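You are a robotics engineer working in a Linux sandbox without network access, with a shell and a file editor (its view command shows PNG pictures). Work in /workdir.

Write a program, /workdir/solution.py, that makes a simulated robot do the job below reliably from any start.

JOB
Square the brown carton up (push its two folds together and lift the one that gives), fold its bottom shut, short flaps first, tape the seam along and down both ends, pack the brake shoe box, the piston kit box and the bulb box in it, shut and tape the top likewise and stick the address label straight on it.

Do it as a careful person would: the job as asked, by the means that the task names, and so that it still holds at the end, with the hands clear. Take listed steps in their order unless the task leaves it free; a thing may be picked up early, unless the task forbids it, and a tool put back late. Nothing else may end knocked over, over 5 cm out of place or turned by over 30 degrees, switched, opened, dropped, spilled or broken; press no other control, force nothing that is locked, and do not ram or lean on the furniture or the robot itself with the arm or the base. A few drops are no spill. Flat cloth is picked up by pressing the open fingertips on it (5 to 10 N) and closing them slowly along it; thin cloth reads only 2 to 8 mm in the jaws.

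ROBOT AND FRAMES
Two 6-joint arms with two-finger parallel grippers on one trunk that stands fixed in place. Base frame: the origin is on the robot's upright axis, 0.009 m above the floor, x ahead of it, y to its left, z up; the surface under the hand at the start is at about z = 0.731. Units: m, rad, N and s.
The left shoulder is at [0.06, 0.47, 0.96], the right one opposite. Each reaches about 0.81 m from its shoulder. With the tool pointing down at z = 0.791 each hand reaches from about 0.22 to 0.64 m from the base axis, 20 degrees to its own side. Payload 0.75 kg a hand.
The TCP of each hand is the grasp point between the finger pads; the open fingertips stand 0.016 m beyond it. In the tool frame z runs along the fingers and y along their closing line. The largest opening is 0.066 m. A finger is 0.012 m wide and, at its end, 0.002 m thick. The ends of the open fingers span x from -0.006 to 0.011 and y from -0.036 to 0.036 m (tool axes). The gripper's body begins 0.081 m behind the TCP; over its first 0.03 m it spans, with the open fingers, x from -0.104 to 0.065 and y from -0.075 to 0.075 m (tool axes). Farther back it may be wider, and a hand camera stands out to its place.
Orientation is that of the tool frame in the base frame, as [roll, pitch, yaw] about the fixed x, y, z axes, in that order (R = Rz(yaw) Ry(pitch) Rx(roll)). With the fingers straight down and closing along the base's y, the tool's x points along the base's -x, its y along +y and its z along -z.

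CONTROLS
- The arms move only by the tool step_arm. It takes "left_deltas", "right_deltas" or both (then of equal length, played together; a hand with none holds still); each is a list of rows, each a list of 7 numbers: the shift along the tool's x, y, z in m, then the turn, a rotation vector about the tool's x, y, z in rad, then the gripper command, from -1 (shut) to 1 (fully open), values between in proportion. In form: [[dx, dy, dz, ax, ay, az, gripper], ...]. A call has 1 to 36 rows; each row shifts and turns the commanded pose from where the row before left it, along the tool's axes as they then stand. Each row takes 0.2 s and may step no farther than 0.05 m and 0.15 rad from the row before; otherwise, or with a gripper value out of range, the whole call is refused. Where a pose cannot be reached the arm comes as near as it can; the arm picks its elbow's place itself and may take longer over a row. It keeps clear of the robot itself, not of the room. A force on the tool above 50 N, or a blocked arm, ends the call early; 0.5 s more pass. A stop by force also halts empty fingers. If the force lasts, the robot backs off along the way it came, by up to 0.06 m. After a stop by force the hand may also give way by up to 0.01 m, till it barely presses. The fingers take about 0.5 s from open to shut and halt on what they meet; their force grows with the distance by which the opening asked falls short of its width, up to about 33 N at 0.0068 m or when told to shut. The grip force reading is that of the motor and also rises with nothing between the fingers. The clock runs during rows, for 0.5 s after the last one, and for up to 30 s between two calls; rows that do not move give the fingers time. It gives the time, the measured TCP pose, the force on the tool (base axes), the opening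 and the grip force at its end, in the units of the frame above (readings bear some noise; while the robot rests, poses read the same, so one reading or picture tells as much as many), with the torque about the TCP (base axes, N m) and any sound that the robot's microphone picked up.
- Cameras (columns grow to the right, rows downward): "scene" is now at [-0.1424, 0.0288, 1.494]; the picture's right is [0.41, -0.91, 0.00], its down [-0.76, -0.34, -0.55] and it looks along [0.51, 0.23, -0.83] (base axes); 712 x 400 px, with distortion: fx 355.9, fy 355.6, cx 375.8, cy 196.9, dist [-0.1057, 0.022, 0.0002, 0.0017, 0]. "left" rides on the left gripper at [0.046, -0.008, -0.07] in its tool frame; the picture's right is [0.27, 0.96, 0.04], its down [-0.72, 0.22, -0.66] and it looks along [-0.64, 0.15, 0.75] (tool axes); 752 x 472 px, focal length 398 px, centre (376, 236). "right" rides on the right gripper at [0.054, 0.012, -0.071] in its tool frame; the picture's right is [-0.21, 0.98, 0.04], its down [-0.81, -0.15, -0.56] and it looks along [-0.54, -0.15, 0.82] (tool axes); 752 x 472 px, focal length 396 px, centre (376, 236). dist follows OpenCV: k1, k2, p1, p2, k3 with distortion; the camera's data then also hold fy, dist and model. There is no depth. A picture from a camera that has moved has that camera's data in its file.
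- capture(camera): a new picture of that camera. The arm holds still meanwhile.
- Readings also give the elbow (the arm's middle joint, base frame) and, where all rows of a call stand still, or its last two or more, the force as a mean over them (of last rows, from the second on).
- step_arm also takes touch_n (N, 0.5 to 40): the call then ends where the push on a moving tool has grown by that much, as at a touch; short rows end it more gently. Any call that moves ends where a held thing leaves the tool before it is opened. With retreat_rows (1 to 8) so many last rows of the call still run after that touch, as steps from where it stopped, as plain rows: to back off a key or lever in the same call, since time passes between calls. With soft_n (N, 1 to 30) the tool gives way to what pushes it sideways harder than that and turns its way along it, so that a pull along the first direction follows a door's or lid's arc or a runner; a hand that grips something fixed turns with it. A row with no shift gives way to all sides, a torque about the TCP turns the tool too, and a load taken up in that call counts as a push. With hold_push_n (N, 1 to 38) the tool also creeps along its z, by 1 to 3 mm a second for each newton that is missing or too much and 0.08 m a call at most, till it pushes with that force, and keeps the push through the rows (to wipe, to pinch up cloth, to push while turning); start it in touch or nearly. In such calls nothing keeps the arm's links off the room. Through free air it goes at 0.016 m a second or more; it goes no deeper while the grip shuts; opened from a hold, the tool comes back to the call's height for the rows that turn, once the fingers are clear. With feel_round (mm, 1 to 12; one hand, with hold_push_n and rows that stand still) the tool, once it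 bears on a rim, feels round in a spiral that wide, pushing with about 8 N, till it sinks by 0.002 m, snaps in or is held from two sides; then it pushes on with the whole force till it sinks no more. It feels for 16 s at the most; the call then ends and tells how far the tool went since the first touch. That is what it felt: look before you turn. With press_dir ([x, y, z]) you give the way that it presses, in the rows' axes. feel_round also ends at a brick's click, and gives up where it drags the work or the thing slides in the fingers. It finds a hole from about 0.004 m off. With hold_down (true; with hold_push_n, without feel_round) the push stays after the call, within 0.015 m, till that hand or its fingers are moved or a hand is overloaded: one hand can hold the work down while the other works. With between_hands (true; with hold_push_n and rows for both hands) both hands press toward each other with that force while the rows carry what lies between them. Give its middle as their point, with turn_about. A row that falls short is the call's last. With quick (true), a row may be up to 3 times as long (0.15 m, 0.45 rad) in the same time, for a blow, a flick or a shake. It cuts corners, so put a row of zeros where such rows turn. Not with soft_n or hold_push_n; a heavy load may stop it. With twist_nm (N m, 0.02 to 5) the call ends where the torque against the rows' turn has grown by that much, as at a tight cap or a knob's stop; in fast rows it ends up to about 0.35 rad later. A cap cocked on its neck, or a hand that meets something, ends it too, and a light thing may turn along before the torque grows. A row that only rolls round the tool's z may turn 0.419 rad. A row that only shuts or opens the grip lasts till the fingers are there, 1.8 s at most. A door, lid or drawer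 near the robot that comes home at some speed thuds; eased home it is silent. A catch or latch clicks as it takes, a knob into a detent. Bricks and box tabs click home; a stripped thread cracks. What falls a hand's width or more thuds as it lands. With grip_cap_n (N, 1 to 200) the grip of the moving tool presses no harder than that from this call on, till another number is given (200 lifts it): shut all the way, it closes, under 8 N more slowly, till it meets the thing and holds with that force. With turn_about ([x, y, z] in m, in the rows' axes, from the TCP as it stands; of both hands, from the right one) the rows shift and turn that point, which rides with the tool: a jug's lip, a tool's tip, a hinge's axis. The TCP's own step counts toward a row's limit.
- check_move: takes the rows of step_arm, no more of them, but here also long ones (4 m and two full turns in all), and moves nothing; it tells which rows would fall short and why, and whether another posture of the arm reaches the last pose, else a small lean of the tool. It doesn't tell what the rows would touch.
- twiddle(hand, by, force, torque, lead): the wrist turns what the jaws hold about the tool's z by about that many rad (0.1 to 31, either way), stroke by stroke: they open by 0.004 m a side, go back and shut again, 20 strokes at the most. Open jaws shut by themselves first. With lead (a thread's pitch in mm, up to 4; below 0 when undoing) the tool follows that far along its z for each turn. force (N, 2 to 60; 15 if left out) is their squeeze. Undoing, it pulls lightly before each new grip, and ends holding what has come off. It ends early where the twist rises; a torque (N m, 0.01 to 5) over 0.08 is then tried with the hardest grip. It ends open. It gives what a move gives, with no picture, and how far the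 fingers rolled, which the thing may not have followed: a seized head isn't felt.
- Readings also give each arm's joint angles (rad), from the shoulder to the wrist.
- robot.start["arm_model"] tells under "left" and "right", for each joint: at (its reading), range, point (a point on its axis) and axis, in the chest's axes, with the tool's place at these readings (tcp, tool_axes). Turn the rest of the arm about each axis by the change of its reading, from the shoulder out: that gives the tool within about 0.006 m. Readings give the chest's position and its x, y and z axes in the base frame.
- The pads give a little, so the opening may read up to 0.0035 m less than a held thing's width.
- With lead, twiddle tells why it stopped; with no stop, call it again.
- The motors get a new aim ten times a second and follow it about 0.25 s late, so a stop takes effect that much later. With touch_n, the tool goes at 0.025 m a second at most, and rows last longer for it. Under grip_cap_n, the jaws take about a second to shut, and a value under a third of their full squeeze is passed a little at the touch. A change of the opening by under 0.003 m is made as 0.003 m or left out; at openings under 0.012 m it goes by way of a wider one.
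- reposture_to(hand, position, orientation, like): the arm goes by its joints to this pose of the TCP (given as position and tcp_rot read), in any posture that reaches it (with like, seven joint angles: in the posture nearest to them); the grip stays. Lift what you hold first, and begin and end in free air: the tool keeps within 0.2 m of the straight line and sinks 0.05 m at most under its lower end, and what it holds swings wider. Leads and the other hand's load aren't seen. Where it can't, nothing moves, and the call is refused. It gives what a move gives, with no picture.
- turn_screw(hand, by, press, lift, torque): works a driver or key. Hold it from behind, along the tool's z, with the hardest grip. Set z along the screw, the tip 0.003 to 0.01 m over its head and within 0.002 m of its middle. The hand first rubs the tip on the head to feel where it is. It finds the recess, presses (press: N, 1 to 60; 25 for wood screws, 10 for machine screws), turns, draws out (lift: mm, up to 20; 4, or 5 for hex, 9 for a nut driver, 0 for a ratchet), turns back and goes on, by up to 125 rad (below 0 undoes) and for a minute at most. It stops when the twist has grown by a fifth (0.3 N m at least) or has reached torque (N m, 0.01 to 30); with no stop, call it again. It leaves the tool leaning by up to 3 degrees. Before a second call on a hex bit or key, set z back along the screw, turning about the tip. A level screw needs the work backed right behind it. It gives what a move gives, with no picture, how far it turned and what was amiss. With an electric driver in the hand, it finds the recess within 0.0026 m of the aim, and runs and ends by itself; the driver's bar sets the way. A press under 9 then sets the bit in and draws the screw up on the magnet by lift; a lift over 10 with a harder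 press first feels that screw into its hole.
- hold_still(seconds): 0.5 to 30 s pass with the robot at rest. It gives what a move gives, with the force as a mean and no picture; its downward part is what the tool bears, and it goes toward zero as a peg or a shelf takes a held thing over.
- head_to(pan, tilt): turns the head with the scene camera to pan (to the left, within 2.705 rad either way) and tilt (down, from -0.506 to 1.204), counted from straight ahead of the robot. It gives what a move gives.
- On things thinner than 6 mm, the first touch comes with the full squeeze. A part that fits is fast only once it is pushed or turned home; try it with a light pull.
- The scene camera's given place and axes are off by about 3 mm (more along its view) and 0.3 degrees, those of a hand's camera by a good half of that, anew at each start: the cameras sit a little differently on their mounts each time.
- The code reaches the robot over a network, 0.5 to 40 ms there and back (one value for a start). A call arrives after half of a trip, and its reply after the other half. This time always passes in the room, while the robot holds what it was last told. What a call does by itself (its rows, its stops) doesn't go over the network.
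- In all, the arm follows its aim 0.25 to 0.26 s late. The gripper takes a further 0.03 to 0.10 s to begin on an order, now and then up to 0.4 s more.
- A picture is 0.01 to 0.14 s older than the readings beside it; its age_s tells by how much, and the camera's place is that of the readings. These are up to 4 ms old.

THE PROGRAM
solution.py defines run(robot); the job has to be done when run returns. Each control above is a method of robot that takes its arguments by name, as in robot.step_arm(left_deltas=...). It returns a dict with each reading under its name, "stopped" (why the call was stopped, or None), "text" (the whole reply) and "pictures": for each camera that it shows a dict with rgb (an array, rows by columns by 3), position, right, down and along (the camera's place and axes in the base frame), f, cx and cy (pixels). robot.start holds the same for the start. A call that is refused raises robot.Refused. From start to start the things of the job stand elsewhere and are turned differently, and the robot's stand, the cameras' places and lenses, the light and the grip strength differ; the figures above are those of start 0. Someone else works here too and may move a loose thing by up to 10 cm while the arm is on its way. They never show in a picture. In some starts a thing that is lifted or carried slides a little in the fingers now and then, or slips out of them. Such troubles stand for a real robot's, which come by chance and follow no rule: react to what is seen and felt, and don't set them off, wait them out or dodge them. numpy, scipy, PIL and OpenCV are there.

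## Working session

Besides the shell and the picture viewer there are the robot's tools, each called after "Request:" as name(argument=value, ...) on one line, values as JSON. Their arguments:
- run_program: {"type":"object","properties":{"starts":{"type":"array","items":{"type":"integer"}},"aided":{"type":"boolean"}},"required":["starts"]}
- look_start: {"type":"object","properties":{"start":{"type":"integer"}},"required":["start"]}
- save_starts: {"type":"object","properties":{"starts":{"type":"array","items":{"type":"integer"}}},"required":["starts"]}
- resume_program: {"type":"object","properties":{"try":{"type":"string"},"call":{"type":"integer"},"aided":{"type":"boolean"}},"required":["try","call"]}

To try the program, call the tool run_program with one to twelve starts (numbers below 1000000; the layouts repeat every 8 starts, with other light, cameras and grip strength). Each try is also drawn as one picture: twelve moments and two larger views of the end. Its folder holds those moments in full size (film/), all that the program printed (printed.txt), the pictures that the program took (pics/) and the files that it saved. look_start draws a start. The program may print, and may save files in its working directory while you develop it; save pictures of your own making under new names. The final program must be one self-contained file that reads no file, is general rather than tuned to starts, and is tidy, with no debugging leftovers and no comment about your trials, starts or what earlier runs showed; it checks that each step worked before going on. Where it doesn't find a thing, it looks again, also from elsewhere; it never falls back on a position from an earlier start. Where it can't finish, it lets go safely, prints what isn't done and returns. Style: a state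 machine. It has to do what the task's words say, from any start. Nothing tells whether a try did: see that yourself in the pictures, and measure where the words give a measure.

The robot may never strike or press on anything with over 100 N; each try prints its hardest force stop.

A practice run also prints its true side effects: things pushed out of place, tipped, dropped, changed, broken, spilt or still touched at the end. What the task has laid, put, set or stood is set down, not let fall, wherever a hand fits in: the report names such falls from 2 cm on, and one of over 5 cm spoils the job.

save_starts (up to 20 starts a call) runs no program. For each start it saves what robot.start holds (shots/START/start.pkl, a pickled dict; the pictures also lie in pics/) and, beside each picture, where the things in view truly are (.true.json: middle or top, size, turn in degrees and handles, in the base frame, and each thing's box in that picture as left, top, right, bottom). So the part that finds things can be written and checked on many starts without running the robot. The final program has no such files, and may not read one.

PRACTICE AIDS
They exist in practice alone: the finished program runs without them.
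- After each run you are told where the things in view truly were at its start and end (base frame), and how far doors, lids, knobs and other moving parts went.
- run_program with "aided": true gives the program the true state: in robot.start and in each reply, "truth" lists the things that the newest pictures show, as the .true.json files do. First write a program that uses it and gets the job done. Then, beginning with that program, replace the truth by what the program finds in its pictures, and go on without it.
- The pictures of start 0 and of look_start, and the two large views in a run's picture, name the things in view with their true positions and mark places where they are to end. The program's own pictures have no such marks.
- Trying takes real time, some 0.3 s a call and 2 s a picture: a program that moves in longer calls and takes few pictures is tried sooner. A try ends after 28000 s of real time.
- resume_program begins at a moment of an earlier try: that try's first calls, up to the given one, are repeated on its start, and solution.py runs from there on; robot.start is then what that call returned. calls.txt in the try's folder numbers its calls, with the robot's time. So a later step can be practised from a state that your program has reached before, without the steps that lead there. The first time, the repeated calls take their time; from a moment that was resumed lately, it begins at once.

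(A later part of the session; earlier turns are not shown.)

```bash
cd /workdir && cat p/a_geom.py
```

```text
"""Erects, packs, tapes and labels a carton with two arms. Units: m, rad, N; names ending in _deg hold degrees."""
from collections import Counter
from contextlib import suppress
from dataclasses import dataclass, replace
from functools import cache

import cv2
import numpy as np
from scipy.ndimage import gaussian_filter1d, map_coordinates, maximum_filter1d
from scipy.optimize import minimize
from scipy.spatial import ConvexHull
from scipy.spatial.transform import Rotation

# ---------------------------------------------------------------- geometry

rad, deg, sin, cos, norm = np.radians, np.degrees, np.sin, np.cos, np.linalg.norm
X, Y, Z = np.eye(3)


def vec(*values):
    return np.array(values, float)


def unit(v):
    return v / norm(v)


def turn(axis, angle):
    x, y, z = axis
    k = np.array([[0, -z, y], [z, 0, -x], [-y, x, 0]])
    return np.eye(3) + sin(angle) * k + (1 - cos(angle)) * k @ k


def from_rotvec(v):
    angle = norm(v)
    return turn(v / angle, angle) if angle > 1e-12 else np.eye(3)


def to_rotvec(R):
    return Rotation.from_matrix(R).as_rotvec()


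def wrap(angle, period=2 * np.pi):
    return (angle + period / 2) % period - period / 2


def heading(v):
    return np.arctan2(v[1], v[0])


def level(angle):
    return vec(cos(angle), sin(angle), 0)


def axes(z, x):
    """Tool axes with the fingers along z and the camera on the side of x."""
    z = unit(z)
    x = unit(x - z * (x @ z))
    return np.column_stack([x, np.cross(z, x), z])


def dipped(direction, dip_deg):
    """A level direction, tipped downward."""
    return direction * cos(rad(dip_deg)) - Z * sin(rad(dip_deg))


def mix(a, b, s):
    return [x + (y - x) * s for x, y in zip(a, b)]


@dataclass
class Pose:
    """A frame in the base frame; for a hand, gap is the opening of its jaws (None leaves them)."""
    p: np.ndarray
    R: np.ndarray
    gap: float = None

    def at(self, x, y, z):
        return self.p + self.R @ vec(x, y, z)

    def __matmul__(self, local):
        return replace(local, p=self.at(*local.p), R=self.R @ local.R)

    def inverse(self):
        return Pose(-self.R.T @ self.p, self.R.T)

    def moved(self, shift):
        return replace(self, p=self.p + shift)

    def back(self, distance):
        return self.moved(-self.R[:, 2] * distance)

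    def toward(self, other, s):
        return Pose(self.p + (other.p - self.p) * s, self.R @ from_rotvec(to_rotvec(self.R.T @ other.R) * s), other.gap)


def nudge(change, pivot=np.zeros(3)):
    """A shift by change[:3] and a turn about a pivot by change[3:]."""
    R = from_rotvec(change[3:])
    return Pose(change[:3] + pivot - R @ pivot, R)


def fingertips(point, R, gap=None, x=0.004, y=0.0):
    """The hand pose that puts the spot (x, y) of the fingers' end plane on a point."""
    return Pose(point - R @ vec(x, y, 0.016), R, gap)


class Trouble(Exception):
    """A step did not work."""


def require(condition, trouble):
    if not condition:
        raise Trouble(trouble)


# ---------------------------------------------------------------- arms

HANDS = ('left', 'right')
SIDE = {'left': -1.0, 'right': 1.0}
SHOULDER = {'left': vec(0.06, 0.47, 0.96), 'right': vec(0.06, -0.47, 0.96)}
UPPER_ARM, FOREARM, HAND, ELBOW_CRANK = 0.30586, 0.3, 0.19974, 0.196
JOINT_LOW = vec(-3.054, -1.815, 0.035, -3.054, -1.8326, -3.054)
JOINT_HIGH = vec(3.054, 1.2217, 3.1067, 3.054, 2.199, 3.054)
JOINT_FRICTION, FRICTION_PER_SAG = vec(0.0026, 0.0055, 0.0035, 0.0018, 0.0034, 0.0036), vec(0, 0.57, 0.6, 0.2, 0, 0)
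JOINT_SAG, LOAD_SAG = vec(0, 0.05, 0.021, 0.11, 0.07, 0), vec(0, 0.0057, 0.0027, 0.019, 0.0095, 0.057)
JOINT_STIFFNESS = vec(160, 280, 330, 40, 160, 20)
WIDE = 0.066


def forward(hand, q):
    s = SIDE[hand]
    base = turn(Z, s * q[0])
    forearm = base @ turn(Y, q[1] + q[2])
    R = forearm @ turn(Z, s * q[3]) @ turn(Y, q[4]) @ turn(Z, s * q[5])
    upper = base @ vec(sin(q[1] + ELBOW_CRANK), 0, cos(q[1] + ELBOW_CRANK))
    return Pose(SHOULDER[hand] + upper * UPPER_ARM + forearm[:, 2] * FOREARM + R[:, 2] * HAND, R)


def joint_torques(hand, q, lever, force):
    """The torques that exert a force at a point given in the tool's axes."""
    point = forward(hand, q).at(*lever)
    return np.array([force @ (forward(hand, q + step).at(*lever) - point) for step in np.eye(6) * 1e-5]) / 1e-5


def spare_reach(hand, pose):
    return UPPER_ARM + FOREARM - norm(pose.at(0, 0, -HAND) - SHOULDER[hand])


def postures(hand, pose):
    """The two sets of joint angles that reach a pose: wrist bent one way or the other."""
    require(spare_reach(hand, pose) > 0, f'the {hand} hand cannot reach that far')
    s, wrist = SIDE[hand], pose.at(0, 0, -HAND) - SHOULDER[hand]
    bend = np.arccos((wrist @ wrist - UPPER_ARM ** 2 - FOREARM ** 2) / (2 * UPPER_ARM * FOREARM))
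    lift = np.arctan2(norm(wrist[:2]), wrist[2]) - np.arctan2(FOREARM * sin(bend), UPPER_ARM + FOREARM * cos(bend))
    M = (turn(Z, heading(wrist)) @ turn(Y, lift + bend)).T @ pose.R
    arm = [s * heading(wrist), lift - ELBOW_CRANK, bend + ELBOW_CRANK]
    a, b, c = s * heading(M[:, 2]), np.arccos(np.clip(M[2, 2], -1, 1)), s * np.arctan2(M[2, 1], -M[2, 0])
    return vec(*arm, a, b, c), vec(*arm, wrap(a + np.pi), -b, wrap(c + np.pi))


def joint_room(q):
    return np.min(np.minimum(q - JOINT_LOW, JOINT_HIGH - q))


def joint_path(hand, q, poses):
    path = []
    for pose in poses:
        q = q + min((wrap(option - q) for option in postures(hand, pose)), key=lambda change: np.abs(change).sum())
        path.append(q)


def best_posture(hand, poses):
    """Joint angles at the first pose from which the others are followed farthest from the joints' ends."""
    poses = poses[:1] + [a.toward(b, s / 6) for a, b in zip(poses, poses[1:]) for s in range(1, 7)]

    def merit(q):
        return min(joint_room(joint_path(hand, q, poses)), 0.5) - 0.05 * abs(q[3])
    return max(postures(hand, poses[0]), key=merit)


class Arms:
    """Moves both arms, allowing for friction, sag, the offsets of the joints' readings and how each arm sits on the trunk."""

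    def __init__(self, robot):
        self.robot = robot
        self.reply = robot.start
        self.offset, self.lead = ({hand: np.zeros(6) for hand in HANDS} for _ in range(2))
        self.seat = {hand: nudge(np.zeros(6)) for hand in HANDS}
        self.aim = {hand: self.joints(hand) for hand in HANDS}
        self.sent = {hand: forward(hand, self.reading(hand)) for hand in HANDS}
        self.gap = {hand: WIDE for hand in HANDS}
        self.load = {hand: (np.zeros(3), 0) for hand in HANDS}

    def reading(self, hand):
        return np.delete(self.reply[hand + '_joint angles'], 2)

    def joints(self, hand):
        return self.reading(hand) + self.offset[hand]

    def pose(self, hand):
        return self.seat[hand] @ forward(hand, self.joints(hand))

    def goal(self, hand):
        return self.seat[hand] @ forward(hand, self.aim[hand])

    def path(self, hand, poses):
        return joint_path(hand, self.aim[hand], [self.seat[hand].inverse() @ pose for pose in poses])

    def solids(self, hand):
        return [solid(self.seat[hand], 0, 1, part) for part in arm_solids(hand, self.joints(hand), self.width(hand))]

    def lag(self, hand):
        """How far the hand stays behind its goal, as when it presses on something."""
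        return self.goal(hand).p - self.pose(hand).p

    def width(self, hand):
        return self.reply[hand + '_gripper_width']

    def pressing(self, hand, pose, force, point=None):
        """The goal at which the soft arm, stopped at that pose, presses with that force at a point."""
        q = self.path(hand, [pose])[0]
        lever = vec(0.004, 0, 0.016) if point is None else pose.R.T @ (point - pose.p)
        return replace(self.seat[hand] @ forward(hand, q + joint_torques(hand, q, lever, force) / JOINT_STIFFNESS), gap=pose.gap)

    def sag(self, hand, q):
        lever, weight = self.load[hand]
        return JOINT_SAG * joint_torques(hand, q, (0, 0, -0.14), Z) + LOAD_SAG * joint_torques(hand, q, lever, Z * weight)

    def command(self, hand):
        """The joint readings to ask for so that the arm comes to rest on its aim."""
        asked = self.aim[hand] - self.offset[hand] + self.lead[hand] + self.sag(hand, self.aim[hand])
        return np.clip(asked, JOINT_LOW + 0.02, JOINT_HIGH - 0.02)

    def reposture(self, hand, q):
        """Goes to joint angles by the robot's own planner, which also sets the commanded pose outright."""
        self.aim[hand], self.lead[hand] = q, np.zeros(6)
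        asked = self.command(hand)
        pose = self.sent[hand] = forward(hand, asked)
        self.reply = self.robot.reposture_to(hand=hand, position=pose.p.tolist(), like=np.insert(asked, 2, 0).tolist(),
                                             orientation=Rotation.from_matrix(pose.R).as_euler('xyz').tolist())

    def take_up(self, hand):
        """Takes up the command where the arm stands."""
        try:
            self.reposture(hand, self.joints(hand))
        except self.robot.Refused:
            self.sent[hand] = forward(hand, self.reading(hand))

    def follow(self, paths, gaps=None, **options):
        """Plays joint paths of equal length."""
        rows = {hand: [] for hand in paths}
        for i in range(min(map(len, paths.values()))):
            goals, pieces = {}, 1
            for hand, path in paths.items():
                friction = JOINT_FRICTION + FRICTION_PER_SAG * np.abs(self.sag(hand, path[i]))
                pull = self.lead[hand] + (path[i] - self.aim[hand]) * friction / 0.001
                self.lead[hand], self.aim[hand] = np.clip(pull, -friction, friction), path[i]
                if gaps and gaps[hand][i] is not None:
                    self.gap[hand] = gaps[hand][i]
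                a, b = self.sent[hand], forward(hand, self.command(hand))
                pieces = max(pieces, 1 + int(max(norm(b.p - a.p) / 0.045, norm(to_rotvec(a.R.T @ b.R)) / 0.14)))
                goals[hand] = b
            for hand, goal in goals.items():
                for left in range(pieces, 0, -1):
                    a, b = self.sent[hand], self.sent[hand].toward(goal, 1 / left)
                    row = [*a.R.T @ (b.p - a.p), *to_rotvec(a.R.T @ b.R), min(1, 2 * self.gap[hand] / WIDE - 1)]
                    rows[hand].append([float(value) for value in row])
                    self.sent[hand] = b
        count = min(map(len, rows.values()))
        for part in np.array_split(np.arange(count), -(-count // 36)):
            deltas = {hand + '_deltas': [rows[hand][i] for i in part] for hand in rows}
            self.reply = self.robot.step_arm(**deltas, **options)
            stopped = self.reply['stopped']
            if stopped or 'out of reach' in self.reply['text']:
                for hand in rows:
                    self.take_up(hand)
                require(not stopped, stopped)
                return

    def swing(self, **targets):
        """Moves through free air by the joints. A target is joint angles, a pose, or a list of the poses to come."""
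        ends, count = {}, 1
        for hand, target in targets.items():
            target = [target] if isinstance(target, Pose) else target
            if isinstance(target, list):
                self.gap[hand] = self.gap[hand] if target[0].gap is None else target[0].gap
                target = best_posture(hand, [self.seat[hand].inverse() @ pose for pose in target])
            start = self.aim[hand]
            if start[4] * target[4] < 0:
                straight, bend = start + (target - start) * start[4] / (start[4] - target[4]), np.eye(6)[4] * np.sign(start[4]) * 0.2
                self.swing(**{hand: straight + bend})
                self.reposture(hand, straight - bend)
            change = np.abs(target - self.aim[hand]) / vec(0.07, 0.08, 0.1, 0.13, 0.13, 0.13)
            ends[hand], count = target, max(count, 1 + int(change.max()))
        shares = [*np.arange(1, count + 1) / (count + 0.3), 1, 1]
        self.follow({hand: [self.aim[hand] + (end - self.aim[hand]) * s for s in shares] for hand, end in ends.items()})

    def sweep(self, poses_at, count, rest=1, **options):
        """Follows poses_at(s), a pose for each moving hand, as s goes from 0 to 1."""
        steps = [poses_at(min(1, i / count)) for i in range(1, count + rest + 1)]
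        poses = {hand: [step[hand] for step in steps] for hand in steps[0]}
        self.follow({hand: self.path(hand, poses[hand]) for hand in poses},
                    {hand: [pose.gap for pose in poses[hand]] for hand in poses}, **options)

    def line(self, step=0.02, left=None, right=None, **options):
        ends = {hand: (self.goal(hand), pose) for hand, pose in zip(HANDS, (left, right)) if pose}
        count = 1 + int(max(max(norm(b.p - a.p) / step, norm(to_rotvec(a.R.T @ b.R)) / 0.08) for a, b in ends.values()))
        self.sweep(lambda s: {hand: a.toward(b, s) for hand, (a, b) in ends.items()}, count, **options)

    def jaws(self, hand, gap, force=200):
        self.load[hand] = (np.zeros(3), 0)
        self.follow({hand: [self.aim[hand]] * 4}, {hand: [gap] * 4}, grip_cap_n=force)
        return self.width(hand)

    def withdraw(self, hand, back, clear):
        """Draws a hand back along its fingers and up toward a clear height, as far as it reaches."""
        start = self.pose(hand).back(back)
        for share in (0, 0.5, 1):
            pose = start.moved(Z * share * max(0, clear - start.p[2]))
            if room(hand, pose, []) > 0:
                self.line(0.012, **{hand: pose})
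```

```bash
cd /workdir && cat p/b_things.py
```

```text
# ---------------------------------------------------------------- the things, as sets of convex solids

LENGTH, WIDTH, HEIGHT, CARD, FLAP = 0.22, 0.15, 0.101, 0.004, 0.0755
NEAR, RIGHT, FAR, LEFT = range(4)
LYING, STANDING, UPRIGHT = WIDTH / 2 + CARD, HEIGHT / 2 + FLAP, (HEIGHT + CARD) / 2

GUN_GRIP = Pose(vec(-0.044, -0.017, 0), np.diag([1.0, -1, -1]))
GUN_ROLLER, ROLLER_RADIUS, GUN_THICKNESS = vec(0.141, -0.05, 0), 0.0125, 0.058
GUN_BALANCE, GUN_WEIGHT = vec(0.03, 0.01, 0), 3.5

LABEL_LENGTH, LABEL_WIDTH, FEEDER_HEIGHT = 0.114, 0.076, 0.0755

BROWN, ORANGE, WHITE = vec(1, 0, -1), vec(0.5, -0.2, -0.3), vec(0.1, 0.1, 0.1)
BLUE, RED, YELLOW = vec(-0.6, 0, 0.6), vec(0.6, -0.9, 0.3), vec(0, 0.6, -0.6)
BOXES = {'brake shoe box': (BLUE, vec(0.115, 0.055, 0.042)), 'piston kit box': (RED, vec(0.075, 0.055, 0.045)),
         'bulb box': (YELLOW, vec(0.075, 0.038, 0.038))}

CUBE = np.array([(x, y, z) for x in (-0.5, 0.5) for y in (-0.5, 0.5) for z in (-0.5, 0.5)])
HANDLE = np.vstack([CUBE * (vec(0.1205, 0.0148, 0.026) + axis * 0.007) for axis in (X, Y, Z)])
DECK = vec(-0.13, 0, 0.54) + CUBE * (0.6, 1.2, 0.6)
DRUM = np.array([level(angle) / 2 + Z * z for angle in np.arange(24) * np.pi / 12 for z in (-0.5, 0.5)])
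FINGER = np.array([(x, y, z) for z, xs, thickness in ((16, (-4, 11), 2), (-30, (-17, 24), 20), (-52, (-25, 30), 24), (-79, (-17, 24), 24))
                   for x in xs for y in (0, thickness)]) / 1000
MOTOR = np.array([(x, y, z) for x, z in ((-100, -98), (-117, -126), (-74, -146), (-38, -140), (-38, -120)) for y in (-25, 25)]) / 1000


def solid(frame, middle, size, form=CUBE):
    return frame.p + (middle + form * size) @ frame.R.T


def hand_solids(pose, gap):
    fingers = [solid(pose, Y * side * gap / 2, (1, side, 1), FINGER) for side in (-1, 1)]
    return fingers + [solid(pose, (0.004, 0, -0.092), (0.041, 0.15, 0.025)), solid(pose, (0.045, 0, -0.084), (0.041, 0.042, 0.022)),
                      solid(pose, 0, 1, MOTOR), solid(pose, (-0.005, 0, -0.165), (0.066, 0.06, 0.14))]


@cache
def hand_points(gap):
    """Spots along the edges of a hand, in its own axes."""
    faces = np.vstack([part[ConvexHull(part).simplices] for part in hand_solids(Pose(np.zeros(3), np.eye(3)), gap)])
    return np.unique(np.linspace(faces, np.roll(faces, 1, 1), 9).reshape(-1, 3).round(4), axis=0)


def arm_solids(hand, q, gap):
    base = turn(Z, SIDE[hand] * q[0])
    upper = Pose(SHOULDER[hand], base @ turn(Y, q[1] + ELBOW_CRANK))
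    lower = Pose(upper.at(0, 0, UPPER_ARM), base @ turn(Y, q[1] + q[2]))
    return hand_solids(forward(hand, q), gap) + [solid(link, Z * 0.14, (0.07, 0.08, 0.36)) for link in (lower, upper)]


def distance(points, block):
    """How near the points come to a solid made from CUBE; below zero if one is inside."""
    edges = block[[4, 2, 1]] - block[0]
    lengths = norm(edges, axis=1)
    beyond = np.abs((points - block.mean(0)) @ edges.T) / lengths - lengths / 2
    return np.min(norm(np.maximum(beyond, 0), axis=1) + np.minimum(beyond.max(1), 0))


def room(hand, pose, blocks):
    """The least of a hand pose's margins: to the end of its reach, to its joints' ends and to the blocks."""
    reach = spare_reach(hand, pose) - 0.008
    if reach <= 0:
        return reach
    points = solid(pose, 0, 1, hand_points(round(pose.gap or 0, 3)))
    return min(reach, max(map(joint_room, postures(hand, pose))) / 6, *(distance(points, block) for block in (DECK, *blocks)))


def roomiest(hand, poses, blocks, enough=0.008):
    """The first of the poses that has enough room, or else the one with the most."""
    return max(poses, key=lambda pose: min(room(hand, pose, blocks), enough))


@dataclass
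class Thing:
    p: np.ndarray
    R: np.ndarray
    shape: np.ndarray = 0.0
    name: str = ''
    at = Pose.at
    surround, print_size, likeness, turn_deg = 13, 0, 0.55, 45
    spread = (0.02, 0.02, 0, 0.2)

    def varied(self, change):
        """The thing shifted by change[:3], turned by change[3] and reshaped by the rest."""
        return replace(self, p=self.p + change[:3], R=turn(Z, change[3]) @ self.R, shape=self.shape + change[4:] if len(change) > 4 else self.shape)

    def near(self, other, within, within_deg):
        return norm(self.p - other.p) < within and self.R[:, 0] @ other.R[:, 0] > cos(rad(within_deg))

    def blocks(self):
        """The room that the hands keep out of."""
        return self.solids()


@dataclass
class Carton(Thing):
    """p is the tube's middle; R has x along the long walls and z toward the end that is worked on.

    shape holds the angle between the walls, those of the four flaps at that end and that of the other end's near flap."""
    name: str = 'carton'
    colour = BROWN
    spread = (0.02, 0.02, 0, 0.2, 0.1, 0.15, 0.15, 0.15, 0.15, 0.04)

    def wall(self, side):
        """The middle of a wall, with x along it and y inward."""
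        along = (X, level(self.shape[0]), -X, -level(self.shape[0]))
        R = self.R @ turn(Z, heading(along[side]))
        return Pose(self.p + self.R @ along[side - 1] * (WIDTH, LENGTH)[side % 2] / 2 - R[:, 1] * CARD / 2, R)

    def flap(self, side, angle, end=1):
        """The middle of a flap's crease, with z along the flap as it stands at that angle."""
        wall = self.wall(side)
        return Pose(wall.at(0, 0, end * (HEIGHT / 2 - CARD * (side % 2))), wall.R @ turn(X, -end * angle))

    def varied(self, change):
        """As the angle between the walls changes, the near wall stays where it is."""
        moved, reshaped = super().varied(change[:4]), super().varied(change)
        return replace(reshaped, p=reshaped.p + moved.wall(NEAR).p - reshaped.wall(NEAR).p)

    def flap_deg(self, side):
        return deg(self.shape[1 + side])

    def folded(self, *flaps_deg):
        return replace(self, shape=vec(self.shape[0], *rad(flaps_deg), self.shape[5]))

    def corners(self):
        """Its corners as they bear on the table: each flap either straight or shut."""
        return np.vstack(replace(self, shape=vec(self.shape[0], *np.pi / 2 * (self.shape[1:] > 1))).solids())

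    def sprung_back(self):
        return self.folded(*np.minimum(deg(self.shape[1:5]), (48, 88, 0.55 * self.flap_deg(FAR) if self.flap_deg(FAR) > 60 else 50, 88)))

    def lid(self):
        """The middle of the seam once the flaps are shut."""
        return Pose(self.at(0, 0, (HEIGHT + CARD) / 2), self.R)

    def solids(self):
        panels = []
        for side, length in enumerate((LENGTH, WIDTH) * 2):
            panels.append(solid(self.wall(side), 0, (length, CARD, HEIGHT - 2 * CARD * (side % 2))))
            for end, angle in ((1, self.shape[1 + side]), (-1, np.pi / 2 if self.shape[5] > 1 else self.shape[5] * (side == NEAR))):
                panels.append(solid(self.flap(side, angle, end), Z * end * FLAP / 2, (length - 0.0063, CARD, FLAP)))
        return panels

    def blocks(self):
        corners = (np.vstack(self.solids()) - self.p) @ self.R
        return [solid(self, (corners.max(0) + corners.min(0)) / 2, np.ptp(corners, axis=0))]


class Box(Thing):
    """p is the middle of its foot; shape is its size over the usual one."""
    surround, likeness, turn_deg = 7, 0.72, 90
    spread = (0.01, 0.01, 0, 0.2, 0.04)

    @property
    def colour(self):
        return BOXES[self.name][0]

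    @property
    def size(self):
        return BOXES[self.name][1] * self.shape

    @property
    def hold(self):
        """The fingertips' distance from its end and top and the hand's dip with which both fit in the carton and it hangs level."""
        return (0.044, 0.012, 70) if self.size[0] > 0.1 else (0.036, 0.016, 65)

    def solids(self):
        return [solid(self, Z * self.size[2] / 2, self.size)]

    def patches(self, eye):
        """How much colour its parts add: its top and its front bear white letters and a white band."""
        parts = [(1, (0, 0, 0.5), (1, 1, 1)), (-1, (0, -0.2, 1), (1, 0.38, 0)), (-0.3, (0, 0.23, 1), (0.88, 0.26, 0))]
        if (eye - self.p) @ self.R[:, 1] < -self.size[1] / 2:
            parts += [(-1, (0, -0.5, 0.3), (1, 0, 0.38)), (-0.3, (0, -0.5, 0.73), (0.88, 0, 0.26))]
        return [(shade, solid(self, 0.98 * self.size * middle, 0.98 * self.size * size)) for shade, middle, size in parts]


@dataclass
class Gun(Thing):
    """Lies on its side, with x from the handle toward the roller."""
    name: str = 'tape gun'
    colour, likeness, turn_deg = ORANGE, 0.65, 180

    def solids(self):
        return [solid(self, (-0.088, -0.017, 0), 1, HANDLE), solid(self, (0.036, 0.0105, 0.001), (0.107, 0.107, 0.048), DRUM)]

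    def blocks(self):
        parts = (-0.088, -0.017, 0.13, 0.022), (0.036, 0.01, 0.106, 0.07), (0.036, 0.01, 0.07, 0.106), (0.11, -0.03, 0.085, 0.065)
        return [solid(self, (x, y, 0), (length, width, GUN_THICKNESS)) for x, y, length, width in parts]


class HeldGun(Gun):
    """shape is the angle by which it has swivelled in the jaws."""
    spread = (0.1,)

    def varied(self, change):
        pose = Pose(self.p, self.R) @ swivel(change[0])
        return replace(self, p=pose.p, R=pose.R, shape=self.shape + change[0])


def swivel(angle):
    return nudge(vec(0, 0, 0, 0, angle, 0), GUN_GRIP.at(0.004, 0, 0.004))


@dataclass
class Label(Thing):
    """x runs along it, away from the end that hangs over the feeder."""
    name: str = 'label'
    colour, surround, print_size = WHITE, 61, 0.008

    def solids(self):
        return [solid(self, 0, (LABEL_LENGTH, LABEL_WIDTH, 0))]

    def blocks(self):
        parts = (0.0265, 0.118, 0.12), (0, LABEL_LENGTH, LABEL_WIDTH)
        return [solid(self, (x, 0, -FEEDER_HEIGHT / 2), (length, width, FEEDER_HEIGHT)) for x, length, width in parts]
```

```bash
cd /workdir && sed -n 1,380p p/d_job.py
```

```text
# ---------------------------------------------------------------- the job

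PARK = {hand: Pose(vec(0.33, -0.35 * SIDE[hand], 1.12), axes(-Z, -X)) for hand in HANDS}
VIEWPOINTS = ((0, 55, 0, 0.36), (-35, 55, 10, 0.3), (-30, 65, 80, 0.3), (0, 75, 130, 0.3), (20, 60, 60, 0.22), (35, 55, -10, 0.3),
              (30, 65, -80, 0.3), (0, 75, -130, 0.3), (-20, 60, -60, 0.22))
STAND_PLACE = ((0.38, 0.03), (-0.085, 0.045), (rad(-66), 0.05))
FOLDING_DRIFT = vec(0.002, -0.005, 0, rad(3))
WORK_PLACE = ((0.385, 0.03), (-0.085, 0.045), (rad(-63), 0.05))
REST_PLACE = ((0.38, 0.05), (-0.08, 0.08), (rad(-75), 0.2))
PACK_PLACE = ((0.35, 0.05), (-0.04, 0.06), (rad(-90), 0.17))
FOLD_SPANS = ((0, 0.053), (0.01, 0.036), (-0.01, 0.036), (0.018, 0.02), (-0.018, 0.02))
SHIFTING = (0, 13, 13, 0.028), (0, 13, 13, 0)
GUN_ALOFT, GUN_HANGING = rad([0, 0, 70, 0, 110]), rad([4, 0, 90, 90, 12, -100])
CREASED = (48, 87, 40, 87)
SQUEEZE, CROSSING, MOST_DROOP_DEG = 13, 0.23, 50
STEPS = ('square the carton up', 'shut and tape the bottom', 'pack the boxes', 'shut and tape the top', 'stick the label on')
SHUTTING = ('true_up', 'fold_short', 'fold_far', 'fold_near', 'hold_flaps', 'take_gun', 'right_gun', 'tape', 'check_tape')
STEP_BACK = {**dict.fromkeys(SHUTTING, 'check_place'), 'square': 'check_square', 'put_gun': 'check_tape', 'fetch_box': 'pick_box', 'place_box': 'pick_box'}


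def clamp(middle, yaw, roll_deg, dips_deg, clearance, gap=0.043):
    """Both hands' fingertips on the end walls; they hold only while the dips stay under about 16 degrees."""
    along = level(yaw)
    up, poses = turn(along, rad(roll_deg)) @ Z, {}
    for hand, dip in zip(HANDS, rad(dips_deg)):
        inward = -SIDE[hand] * along
        spot = middle - inward * (LENGTH / 2 + CARD + clearance + 0.006 * abs(sin(dip)))
        poses[hand] = fingertips(spot, axes(inward * cos(dip) - up * sin(dip), -up), gap)
    return poses


def pinch(carton, hand, side, angle_deg, gap=None):
    """The hand at its own end of a long flap that stands at that angle."""
    flap = carton.flap(side, rad(angle_deg))
    inward = -SIDE[hand] * carton.R[:, 0]
    R = axes(inward * cos(rad(22)) - flap.R[:, 2] * sin(rad(22)), -flap.R[:, 2])
    return fingertips(flap.at(0, 0, 0.048) - inward * (LENGTH / 2 - 0.022), R, gap)


def on_edge(flap, R):
    """The shut hand with the back of its lower finger on a flap's edge."""
    return Pose(flap.at(0, -CARD / 2, FLAP) + R @ vec(0.007, 0.0065 * np.sign(R[2, 1]), -0.003), R, 0)


def on_near_flap(carton, angle_deg, off=0.0):
    R = axes(dipped(carton.R[:, 1], 45 + angle_deg / 7), -carton.R[:, 0])
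    return fingertips(carton.flap(NEAR, rad(angle_deg)).at(0.026, -CARD / 2 - off, 0.056), R, 0)


def on_far_flap(carton, angle_deg, off=0.0, gap=0.0, lean_deg=14):
    """The left hand's far finger on the far flap; as the jaws open, the other one passes over the seam."""
    u, flap = carton.R[:, 0], carton.flap(FAR, rad(angle_deg))
    return fingertips(flap.at(0.05, -CARD / 2 - off, 0.049), turn(u, rad(-lean_deg)) @ axes(dipped(u, 62), -Z), gap, x=0.009, y=gap / 2 + 0.001)


def gun_grip(gun, gap=None):
    """The right hand on the handle, a little askew if the wrist could not turn far enough otherwise."""
    grip = Pose(gun.p, gun.R) @ GUN_GRIP
    return roomiest('right', [Pose(grip.p, turn(Z, skew) @ grip.R, gap) for skew in rad([0, 4, -4, 8, -8])], [])


def gun_raised(gun, share):
    """The way up from the table: an arc about the gun's head, which may stay down as it swivels in the jaws, then straight on."""
    angle, arm = min(1.6 * share ** 2, rad(MOST_DROOP_DEG)), GUN_ROLLER[0] - GUN_GRIP.p[0]
    return gun_grip(gun).moved(arm * (gun.R[:, 0] * (1 - cos(angle)) + Z * (sin(angle) + 1.6 * share ** 2 - angle)))


def gun_at(lid, along, height, lean_deg):
    """The gun's pose for a place of the roller; the handle leans by lean_deg the way the gun travels."""
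    u, lean = lid.R[:, 0], rad(lean_deg)
    R = np.column_stack([u * sin(lean) - Z * cos(lean), u * cos(lean) + Z * sin(lean), -lid.R[:, 1]])
    return Pose(lid.at(along, 0, height) - R @ GUN_ROLLER, R)


def steady(lid, up):
    """The left hand on the lid's far corner, out of the gun's way."""
    away = lid.R @ level(rad(124))
    return fingertips(lid.at(-0.097, 0.058, up), axes(dipped(-away, 55), np.cross(Z, away)), 0)


def viewing(hand, target, aside_deg, dip_deg, roll_deg, away):
    """The hand pose from which its camera sees a target above the fingers."""
    sight = dipped(level(heading(target - SHOULDER[hand]) + SIDE[hand] * rad(aside_deg)), dip_deg)
    R = turn(sight, SIDE[hand] * rad(roll_deg)) @ axes(sight, -Z) @ turn(Y, rad(28))
    return Pose(target - sight * away - R @ vec(0.05, 0, -0.07), R, WIDE)


def box_grip(box, way, lean_deg, from_end, bite, dip_deg):
    """The left hand across a box, dipped along it one way or the other and leaning toward the robot."""
    (length, width, height), along = box.size, box.R[:, 0] * way * np.sign(box.R[:, 0] @ level(rad(-80)))
    lean = rad(lean_deg) * np.sign(np.cross(Z, along) @ (box.p - SHOULDER['left']))
    jut = (bite + width / 2 * abs(sin(lean))) * np.tan(lean)
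    top = Pose(box.p + along * (length / 2 - from_end) + Z * height, turn(along, lean))
    gap = width * cos(lean) + abs(jut) + 0.016
    return top @ fingertips(-Z * bite - np.cross(Z, along) * jut / 2, axes(dipped(along, dip_deg), -along), min(gap, WIDE), x=0)


def box_slot(carton, slot, box, height):
    """The left hand with a box at a height over its place: slots 1 and -1 are at the carton's ends, 0 between them."""
    w, (from_end, bite, dip_deg) = carton.R[:, 1], box.hold
    lean, aside, across = mix((rad(12), -0.03, 0.012), (rad(18) * slot, 0.059 * slot, 0.069 - from_end), np.interp(height, [0.075, CROSSING], [1, 0]))
    spot = carton.at(aside, across, 0.009 - HEIGHT / 2 + height + box.size[2] - bite + abs(sin(lean)) * box.size[1] / 2)
    return fingertips(spot, turn(w, -lean) @ axes(dipped(w, dip_deg), -w), x=0)


class Job:
    """A state machine: each state is a method that does one step, checks it and names the next state."""

    def __init__(self, robot):
        self.arms = Arms(robot)
        self.eyes = Eyes(robot, self.arms)
        self.state = 'survey'
        self.upright = False
        self.table = self.carton = self.gun = self.label = None
        self.boxes, self.other_stances = [], []
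        self.gun_place = self.taken_at = self.set_at = None
        self.failed, self.troubles, self.steps_done = None, Counter(), 0

    def run(self):
        while self.state != 'done':
            checkpoint(self)  #D
            try:
                self.state = getattr(self, self.state)()
            except (Trouble, self.arms.robot.Refused) as trouble:
                print(f'{self.state}: {trouble}')
                note(f'TROUBLE {trouble}')  #D
                self.troubles[self.state] += 1
                self.failed = self.failed if self.state == 'recover' else self.state
                self.state = 'recover' if self.troubles['recover'] < 4 else 'give_up'
        checkpoint(self)  #D

    def recover(self):
        """Frees and parks the hands, and goes back far enough to try the failed step again."""
        arms, clear = self.arms, PARK['left'].p[2] - 0.08
        has_gun = self.gun_place is not None and arms.gap['right'] == 0 and arms.width('right') > 0.015
        if self.failed == 'fold_far':
            arms.jaws('left', 0.03)
        arms.withdraw('right', *((0, clear + 0.1) if has_gun else (0.04, clear)))
        arms.swing(right=arms.aim['right'] * (0.3, 1, 1, 1, 1, 1))
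        arms.withdraw('left', 0 if self.taken_at else 0.04, clear)
        if has_gun:
            self.put_gun()
        arms.swing(**PARK)
        if self.failed != 'lay_label':
            self.let_go()
        return STEP_BACK.get(self.failed, self.failed) if self.troubles[self.failed] < 4 else 'give_up'

    def let_go(self):
        """Puts what the left hand holds back where it was taken, and opens the hand."""
        arms, grip, self.taken_at = self.arms, self.taken_at, None
        if grip and arms.gap['left'] == 0 and (arms.width('left') > 0.02 or not self.boxes):
            grip = replace(grip, gap=None)
            arms.swing(left=grip.back(0.05).moved(Z * 0.06))
            arms.line(0.008, left=grip)
            arms.jaws('left', arms.width('left') + 0.014)
            arms.line(left=grip.back(0.09))
            arms.swing(left=PARK['left'])
        arms.jaws('left', WIDE)

    def give_up(self):
        with suppress(Trouble, self.arms.robot.Refused):
            self.let_go()
        print('Not done: ' + '; '.join(STEPS[self.steps_done:]))
        return 'done'

    def look(self):
        self.carton = self.eyes.follow(self.carton, *self.other_stances)
        return self.carton

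    def inspect(self, hand, thing, away=0.24):
        """Looks at a thing closely with a hand's camera."""
        poses = [viewing(hand, thing.p, 0, dip_deg, 0, away) for dip_deg in (70, 60, 50, 40, 33)]
        self.arms.swing(**{hand: roomiest(hand, poses, self.blocks() + self.carton.blocks(), 0.02)})
        return self.eyes.follow(thing, camera=hand)

    def rests_on(self, hand, pose):
        miss = self.arms.pose(hand).p - pose.p
        return abs(miss[2]) < 0.006 and norm(miss) < 0.02

    def blocks(self, but=None):
        return [block for thing in (self.gun, self.label, *self.boxes) if thing is not but for block in thing.blocks()]

    def survey(self):
        arms, eyes = self.arms, self.eyes
        eyes.face(attempt=self.troubles['survey'])
        for hand in HANDS:
            arms.take_up(hand)
        arms.swing(**PARK)
        views = [eyes.view()]
        carton = eyes.find_carton(views[0])
        for hand in HANDS:
            for viewpoint in VIEWPOINTS:
                pose = viewing(hand, carton.at(SIDE[hand] * 0.06, 0, 0), *viewpoint)
                if spare_reach(hand, pose) > 0.02 and joint_room(best_posture(hand, [pose])) > 0.1:
                    arms.swing(**{hand: pose})
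                    views.append(eyes.view(hand))
            arms.swing(**{hand: PARK[hand]})
        views.append(eyes.view())
        self.carton, shares = eyes.calibrate(views, carton)
        log('shares', I_(np.array(shares) * 100))  #D
        require(min(shares[0], shares[-1], np.median(shares)) > 0.55, 'the pictures of the flat carton do not agree')
        eyes.face()
        self.table, self.gun, self.label, self.boxes = eyes.find_rest(self.carton)
        return 'square'

    def square(self):
        """Pushes the folds together, lifts the right one and takes it well past upright, since the card springs back."""
        arms, carton, blocks = self.arms, self.look(), self.blocks()
        u, foot = carton.R[:, 0], carton.wall(NEAR).at(0, -CARD / 2, 0)

        def at_fold(hand, along, height, tilt_deg, aside, gap):
            outward = SIDE[hand] * u
            spot = foot + outward * LENGTH / 2 + u * along + np.cross(Z, u) * aside + Z * height
            return fingertips(spot, axes(dipped(-outward, 90 - tilt_deg), outward), gap, x=-0.004)

        spans = {hand: max(FOLD_SPANS, key=lambda span: min(0.003, room(hand, at_fold(hand, along, 0.008, 22, *span), blocks)))
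                 for hand, along in zip(HANDS, (-0.005, WIDTH + 0.005))}

        def left(angle_deg, slide, off=0.0, up=0.0):
            along, height = np.interp(angle_deg, [24, 78], [-0.005, slide]), np.interp(angle_deg, [14, 24, 50, 100], [0.003, 0.011, 0.018, 0.022])
            return at_fold('left', along - off, height + up, np.interp(angle_deg, [18, 40, 65, 102], [18, 30, 37, 57]), *spans['left'])

        def right(angle_deg, slide, off=0.0, up=0.0):
            along, height = WIDTH * level(rad(angle_deg))[:2] + 0.002 * level(rad(angle_deg / 2))[:2]
            along += np.interp(angle_deg, [24, 78], [-0.008, slide])
            tilt_deg = np.interp(angle_deg, [60, 90, 105, 135], [25, 10, 0, -12]) - np.interp(off, [0, 0.011], [0, 5])
            return at_fold('right', along + off, CARD + height + up, tilt_deg, *spans['right'])

        slide = max(np.arange(0.06, 0.151, 0.01), key=lambda slide: min(0.005, room('left', left(102, slide, 0.012), blocks), room('right', right(135, slide), [])))
        log(spans, slide)  #D

        def opened(angle_deg, share=1.0, hands=HANDS, behind=0.0):
            angle = rad(angle_deg)
            push = share * np.interp(angle_deg, [12, 24, 50], [20, 10, 7])
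            force = -u * (push * cos(angle) + 1.5 * sin(angle)) - Z * push * sin(angle)
            brace = -u * (force @ u) - Z * np.interp(angle_deg, [12, 18], [5, 0])
            poses = {'left': (left(angle_deg, slide), brace), 'right': (right(angle_deg, slide - behind), force)}
            return {hand: arms.pressing(hand, *poses[hand]) for hand in hands}

        arms.swing(left=[left(0, 0, 0, 0.08), left(102, slide)], right=right(2.7, 0, 0.011, 0.07))
        self.eyes.confirm(carton)
        arms.line(0.01, left(0, 0), right(2.7, 0, 0.011), rest=2)
        arms.line(0.005, **opened(2.7, 0, ['left']))
        self.other_stances, up = [carton.varied(vec(*u * slide, 0, rad(81), 0, 0, 0, 0, 0))], 0
        for off in (0.007, 0.003, -0.002):
            up += 0.7 * (right(2.7, 0).p - arms.pose('right').p)[2]
            arms.line(0.005, right=right(2.7, 0, off, up))
        arms.sweep(lambda s: opened(2.7, s), 10)
        arms.sweep(lambda s: opened(2.7 + 12.3 * s), 7)
        note('up')  #D
        arms.sweep(lambda s: opened(15 + 65 * s), 30)
        note('80')  #D
        behind = (left(80, slide).p - arms.pose('left').p) @ u
        arms.sweep(lambda s: opened(80 + 22 * s, behind=behind * s), 12)
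        note('102', 'scene', behind)  #D
        arms.line(0.004, left(102, slide, 0.012))
        note('off')  #D
        arms.line(0.01, left(102, slide, 0.03, 0.06))
        arms.line(0.025, left(40, slide, 0.17, 0.2))
        note('gone')  #D
        arms.sweep(lambda s: opened(102 + 34 * s, hands=['right'], behind=behind), 16)
        note('136')  #D
        arms.sweep(lambda s: {'right': right(136 - 30 * s, slide - behind, 0, 0.035 * s)}, 14, rest=4)
        arms.line(0.025, right=right(60, slide, 0, 0.12))
        arms.swing(**PARK)
        require(self.look().shape[0] > rad(60), 'the carton has sprung back')
        return 'check_square'

    def check_square(self):
        if self.look().shape[0] < rad(10):
            return 'square'
        require(self.carton.shape[0] > rad(60), 'the carton is only half open')
        self.steps_done, self.other_stances = 1, []
        return 'stand'

    def stand(self):
        self.carry(STAND_PLACE, (0, 13, 13, 0.033), (-90, -8, -13, 0.012), self.work_needs)
        return 'true_up'

    def true_up(self):
        """Squeezes the ends square, as the short flaps jam in a tube that is a few degrees out."""
        arms, carton = self.arms, self.look()

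        def hands(clearance, up=0.0):
            poses = clamp(carton.at(0, 0, 0.01 + up), heading(carton.R[:, 0]), 0, (10, 10), clearance, WIDE)
            return {hand: replace(pose, R=turn(Z, rad(2)) @ pose.R) for hand, pose in poses.items()}

        arms.swing(**hands(0.04, 0.1))
        arms.line(**hands(0.015))
        arms.line(0.003, **hands(0))
        arms.line(0.003, **{hand: arms.pressing(hand, pose, -SIDE[hand] * carton.R[:, 0] * 8) for hand, pose in hands(0).items()}, rest=3)
        note('true')  #D
        arms.line(0.003, **hands(0))
        arms.line(0.005, **hands(0.02))
        arms.line(**hands(0.04, 0.1))
        arms.swing(**PARK)
        self.carton = replace(carton, shape=vec(np.pi / 2, *carton.shape[1:]))
        return 'fold_short'

    def work_needs(self, carton):
        carton = carton if self.upright else carton.varied(FOLDING_DRIFT)
        turning = clamp(carton.at(0, -0.03, 0), heading(carton.R[:, 0]), 60, (12, 12), 0.015)
        taping = {'right': gun_at(carton.lid(), -0.125, -0.05, 59) @ GUN_GRIP}
        return [('left', steady(carton.lid(), 0.03)), *(taping if self.upright else turning).items()]

    def free_place(self, carton, place, needs):
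        """The carton set down as near to a place as leaves room for it and for the hands' poses that needs() lists."""
        blocks = self.blocks()
        wish, play = np.array(place).T
        foot = np.min(carton.corners()[:, 2])
        carton = carton.varied(vec(*wish[:2] - carton.p[:2], self.table.p[2] - foot, wish[2] - heading(carton.R[:, 0])))

        def merit(change):
            moved = carton.varied(change)
            hull, = moved.blocks()
            margins = [min(distance(hull, block), distance(block, hull)) - 0.02 * (place is PACK_PLACE) for block in blocks]
            margins.append((moved.p - self.table.p) @ self.table.R[:, 0] - 0.025)
            margins += [room(hand, pose, blocks) for hand, pose in needs(moved)]
            return -np.sum(np.exp(np.array(margins) / -0.006)) - 50 * norm(change * (1, 1, 1, 0.15)) ** 2

        steps = np.linspace(-1, 1, 7)
        return carton.varied(max((np.insert(play * (x, y, yaw), 2, 0) for x in steps for y in steps for yaw in steps[::3]), key=merit))

    def carry(self, place, first, last, needs=lambda carton: []):
        """Takes the carton between both hands and sets it down near a place, rolled as the hands roll.

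        first and last hold the hands' roll, their two dips and the grip's height over the carton's middle."""
        arms, carton = self.arms, self.look()
        if self.other_stances and carton.R[2] @ self.other_stances[0].R[2] > 0.9:
            first, last = SHIFTING
        quarter = turn(carton.R[:, 0], rad(last[0] - first[0]))
        lever = Z * first[3] + quarter[2] * last[3]
        corners = carton.corners() - carton.p - lever
        goal = self.free_place(replace(carton, R=quarter @ carton.R), place, lambda moved: [
            *needs(moved), *clamp(moved.at(*carton.R.T @ lever), heading(moved.R[:, 0]), last[0], last[1:3], 0.01).items()])

        def hands(s, clearance, lift=0.0, squeeze=0):
            middle, yaw, roll, *dips = mix(*[(end.at(*carton.R.T @ lever), heading(end.R[:, 0]), *grip[:3])
                                             for end, grip in ((carton, first), (goal, last))], s)
            middle[2] = self.table.p[2] + lift - np.min(corners @ turn(carton.R[:, 0], rad(roll - first[0]))[2])
            poses = clamp(middle, yaw, roll, dips, clearance)
            return {hand: arms.pressing(hand, pose, squeeze * (Z / 10 - SIDE[hand] * level(yaw))) for hand, pose in poses.items()} if squeeze else poses

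        arms.swing(**{hand: [hands(0, 0.04, 0.1)[hand], hands(0.5, 0)[hand], hands(1, 0)[hand]] for hand in HANDS})
        self.eyes.confirm(carton)
        self.other_stances = [goal]
        arms.line(**hands(0, 0.012))
        arms.line(0.004, **hands(0, 0))
        arms.line(0.003, **hands(0, 0, 0, SQUEEZE), rest=2)
        note('squeezed', None)  #D
        arms.line(0.006, **hands(0, 0, 0.022, SQUEEZE))
        note('lifted')  #D
        arms.sweep(lambda s: hands(s, 0, 0.022, SQUEEZE), 24)
        note('moved')  #D
        arms.line(0.005, **hands(1, 0, 0, SQUEEZE))
        arms.line(0.004, **hands(1, 0))
        arms.line(0.005, **hands(1, 0.015, 0.002))
        arms.line(**hands(1, 0.03, 0.14))
        arms.swing(**PARK)
        require(self.look().R[2] @ goal.R[2] > 0.9, 'the carton has not turned over')
        require(self.carton.near(goal, 0.02, 7), 'the carton has not come to its place')
        self.other_stances, self.set_at = [], goal

    def fold_short(self):
        """The fingers' backs bear down on the flaps' edges, since a level push would buckle the tube; the flaps spring back by half."""
        arms, carton = self.arms, self.look()
        u, w = carton.R[:, 0], carton.R[:, 1]

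        def push(angle_deg, force=0.0, off=0.0):
            dip_deg, twist_deg, skew_deg = (np.interp(angle_deg, [0, 30, 65, 100, 130], keys)
                                            for keys in ([0, 21, 34, 45, 68], [0, 0, 30, 48, 42], [10, 12, 14, 10, 0]))
            poses = {}
            for hand, side, inward in (('left', LEFT, turn(Z, -rad(skew_deg)) @ u), ('right', RIGHT, -u)):
                R = axes(dipped(inward, dip_deg), dipped(inward, dip_deg - 90) * np.tan(rad(twist_deg)) - w)
                pose = on_edge(carton.flap(side, rad(angle_deg)), R).moved(Z * off)
                poses[hand] = arms.pressing(hand, pose, dipped(inward, dip_deg + 69) * force)
            return poses

        stops = (0, 30, 65, 100, 122 if self.upright else 130, 60)
        arms.swing(**{hand: [push(angle_deg, 0, 0.05 * (angle_deg == 0))[hand] for angle_deg in stops] for hand in HANDS})
```

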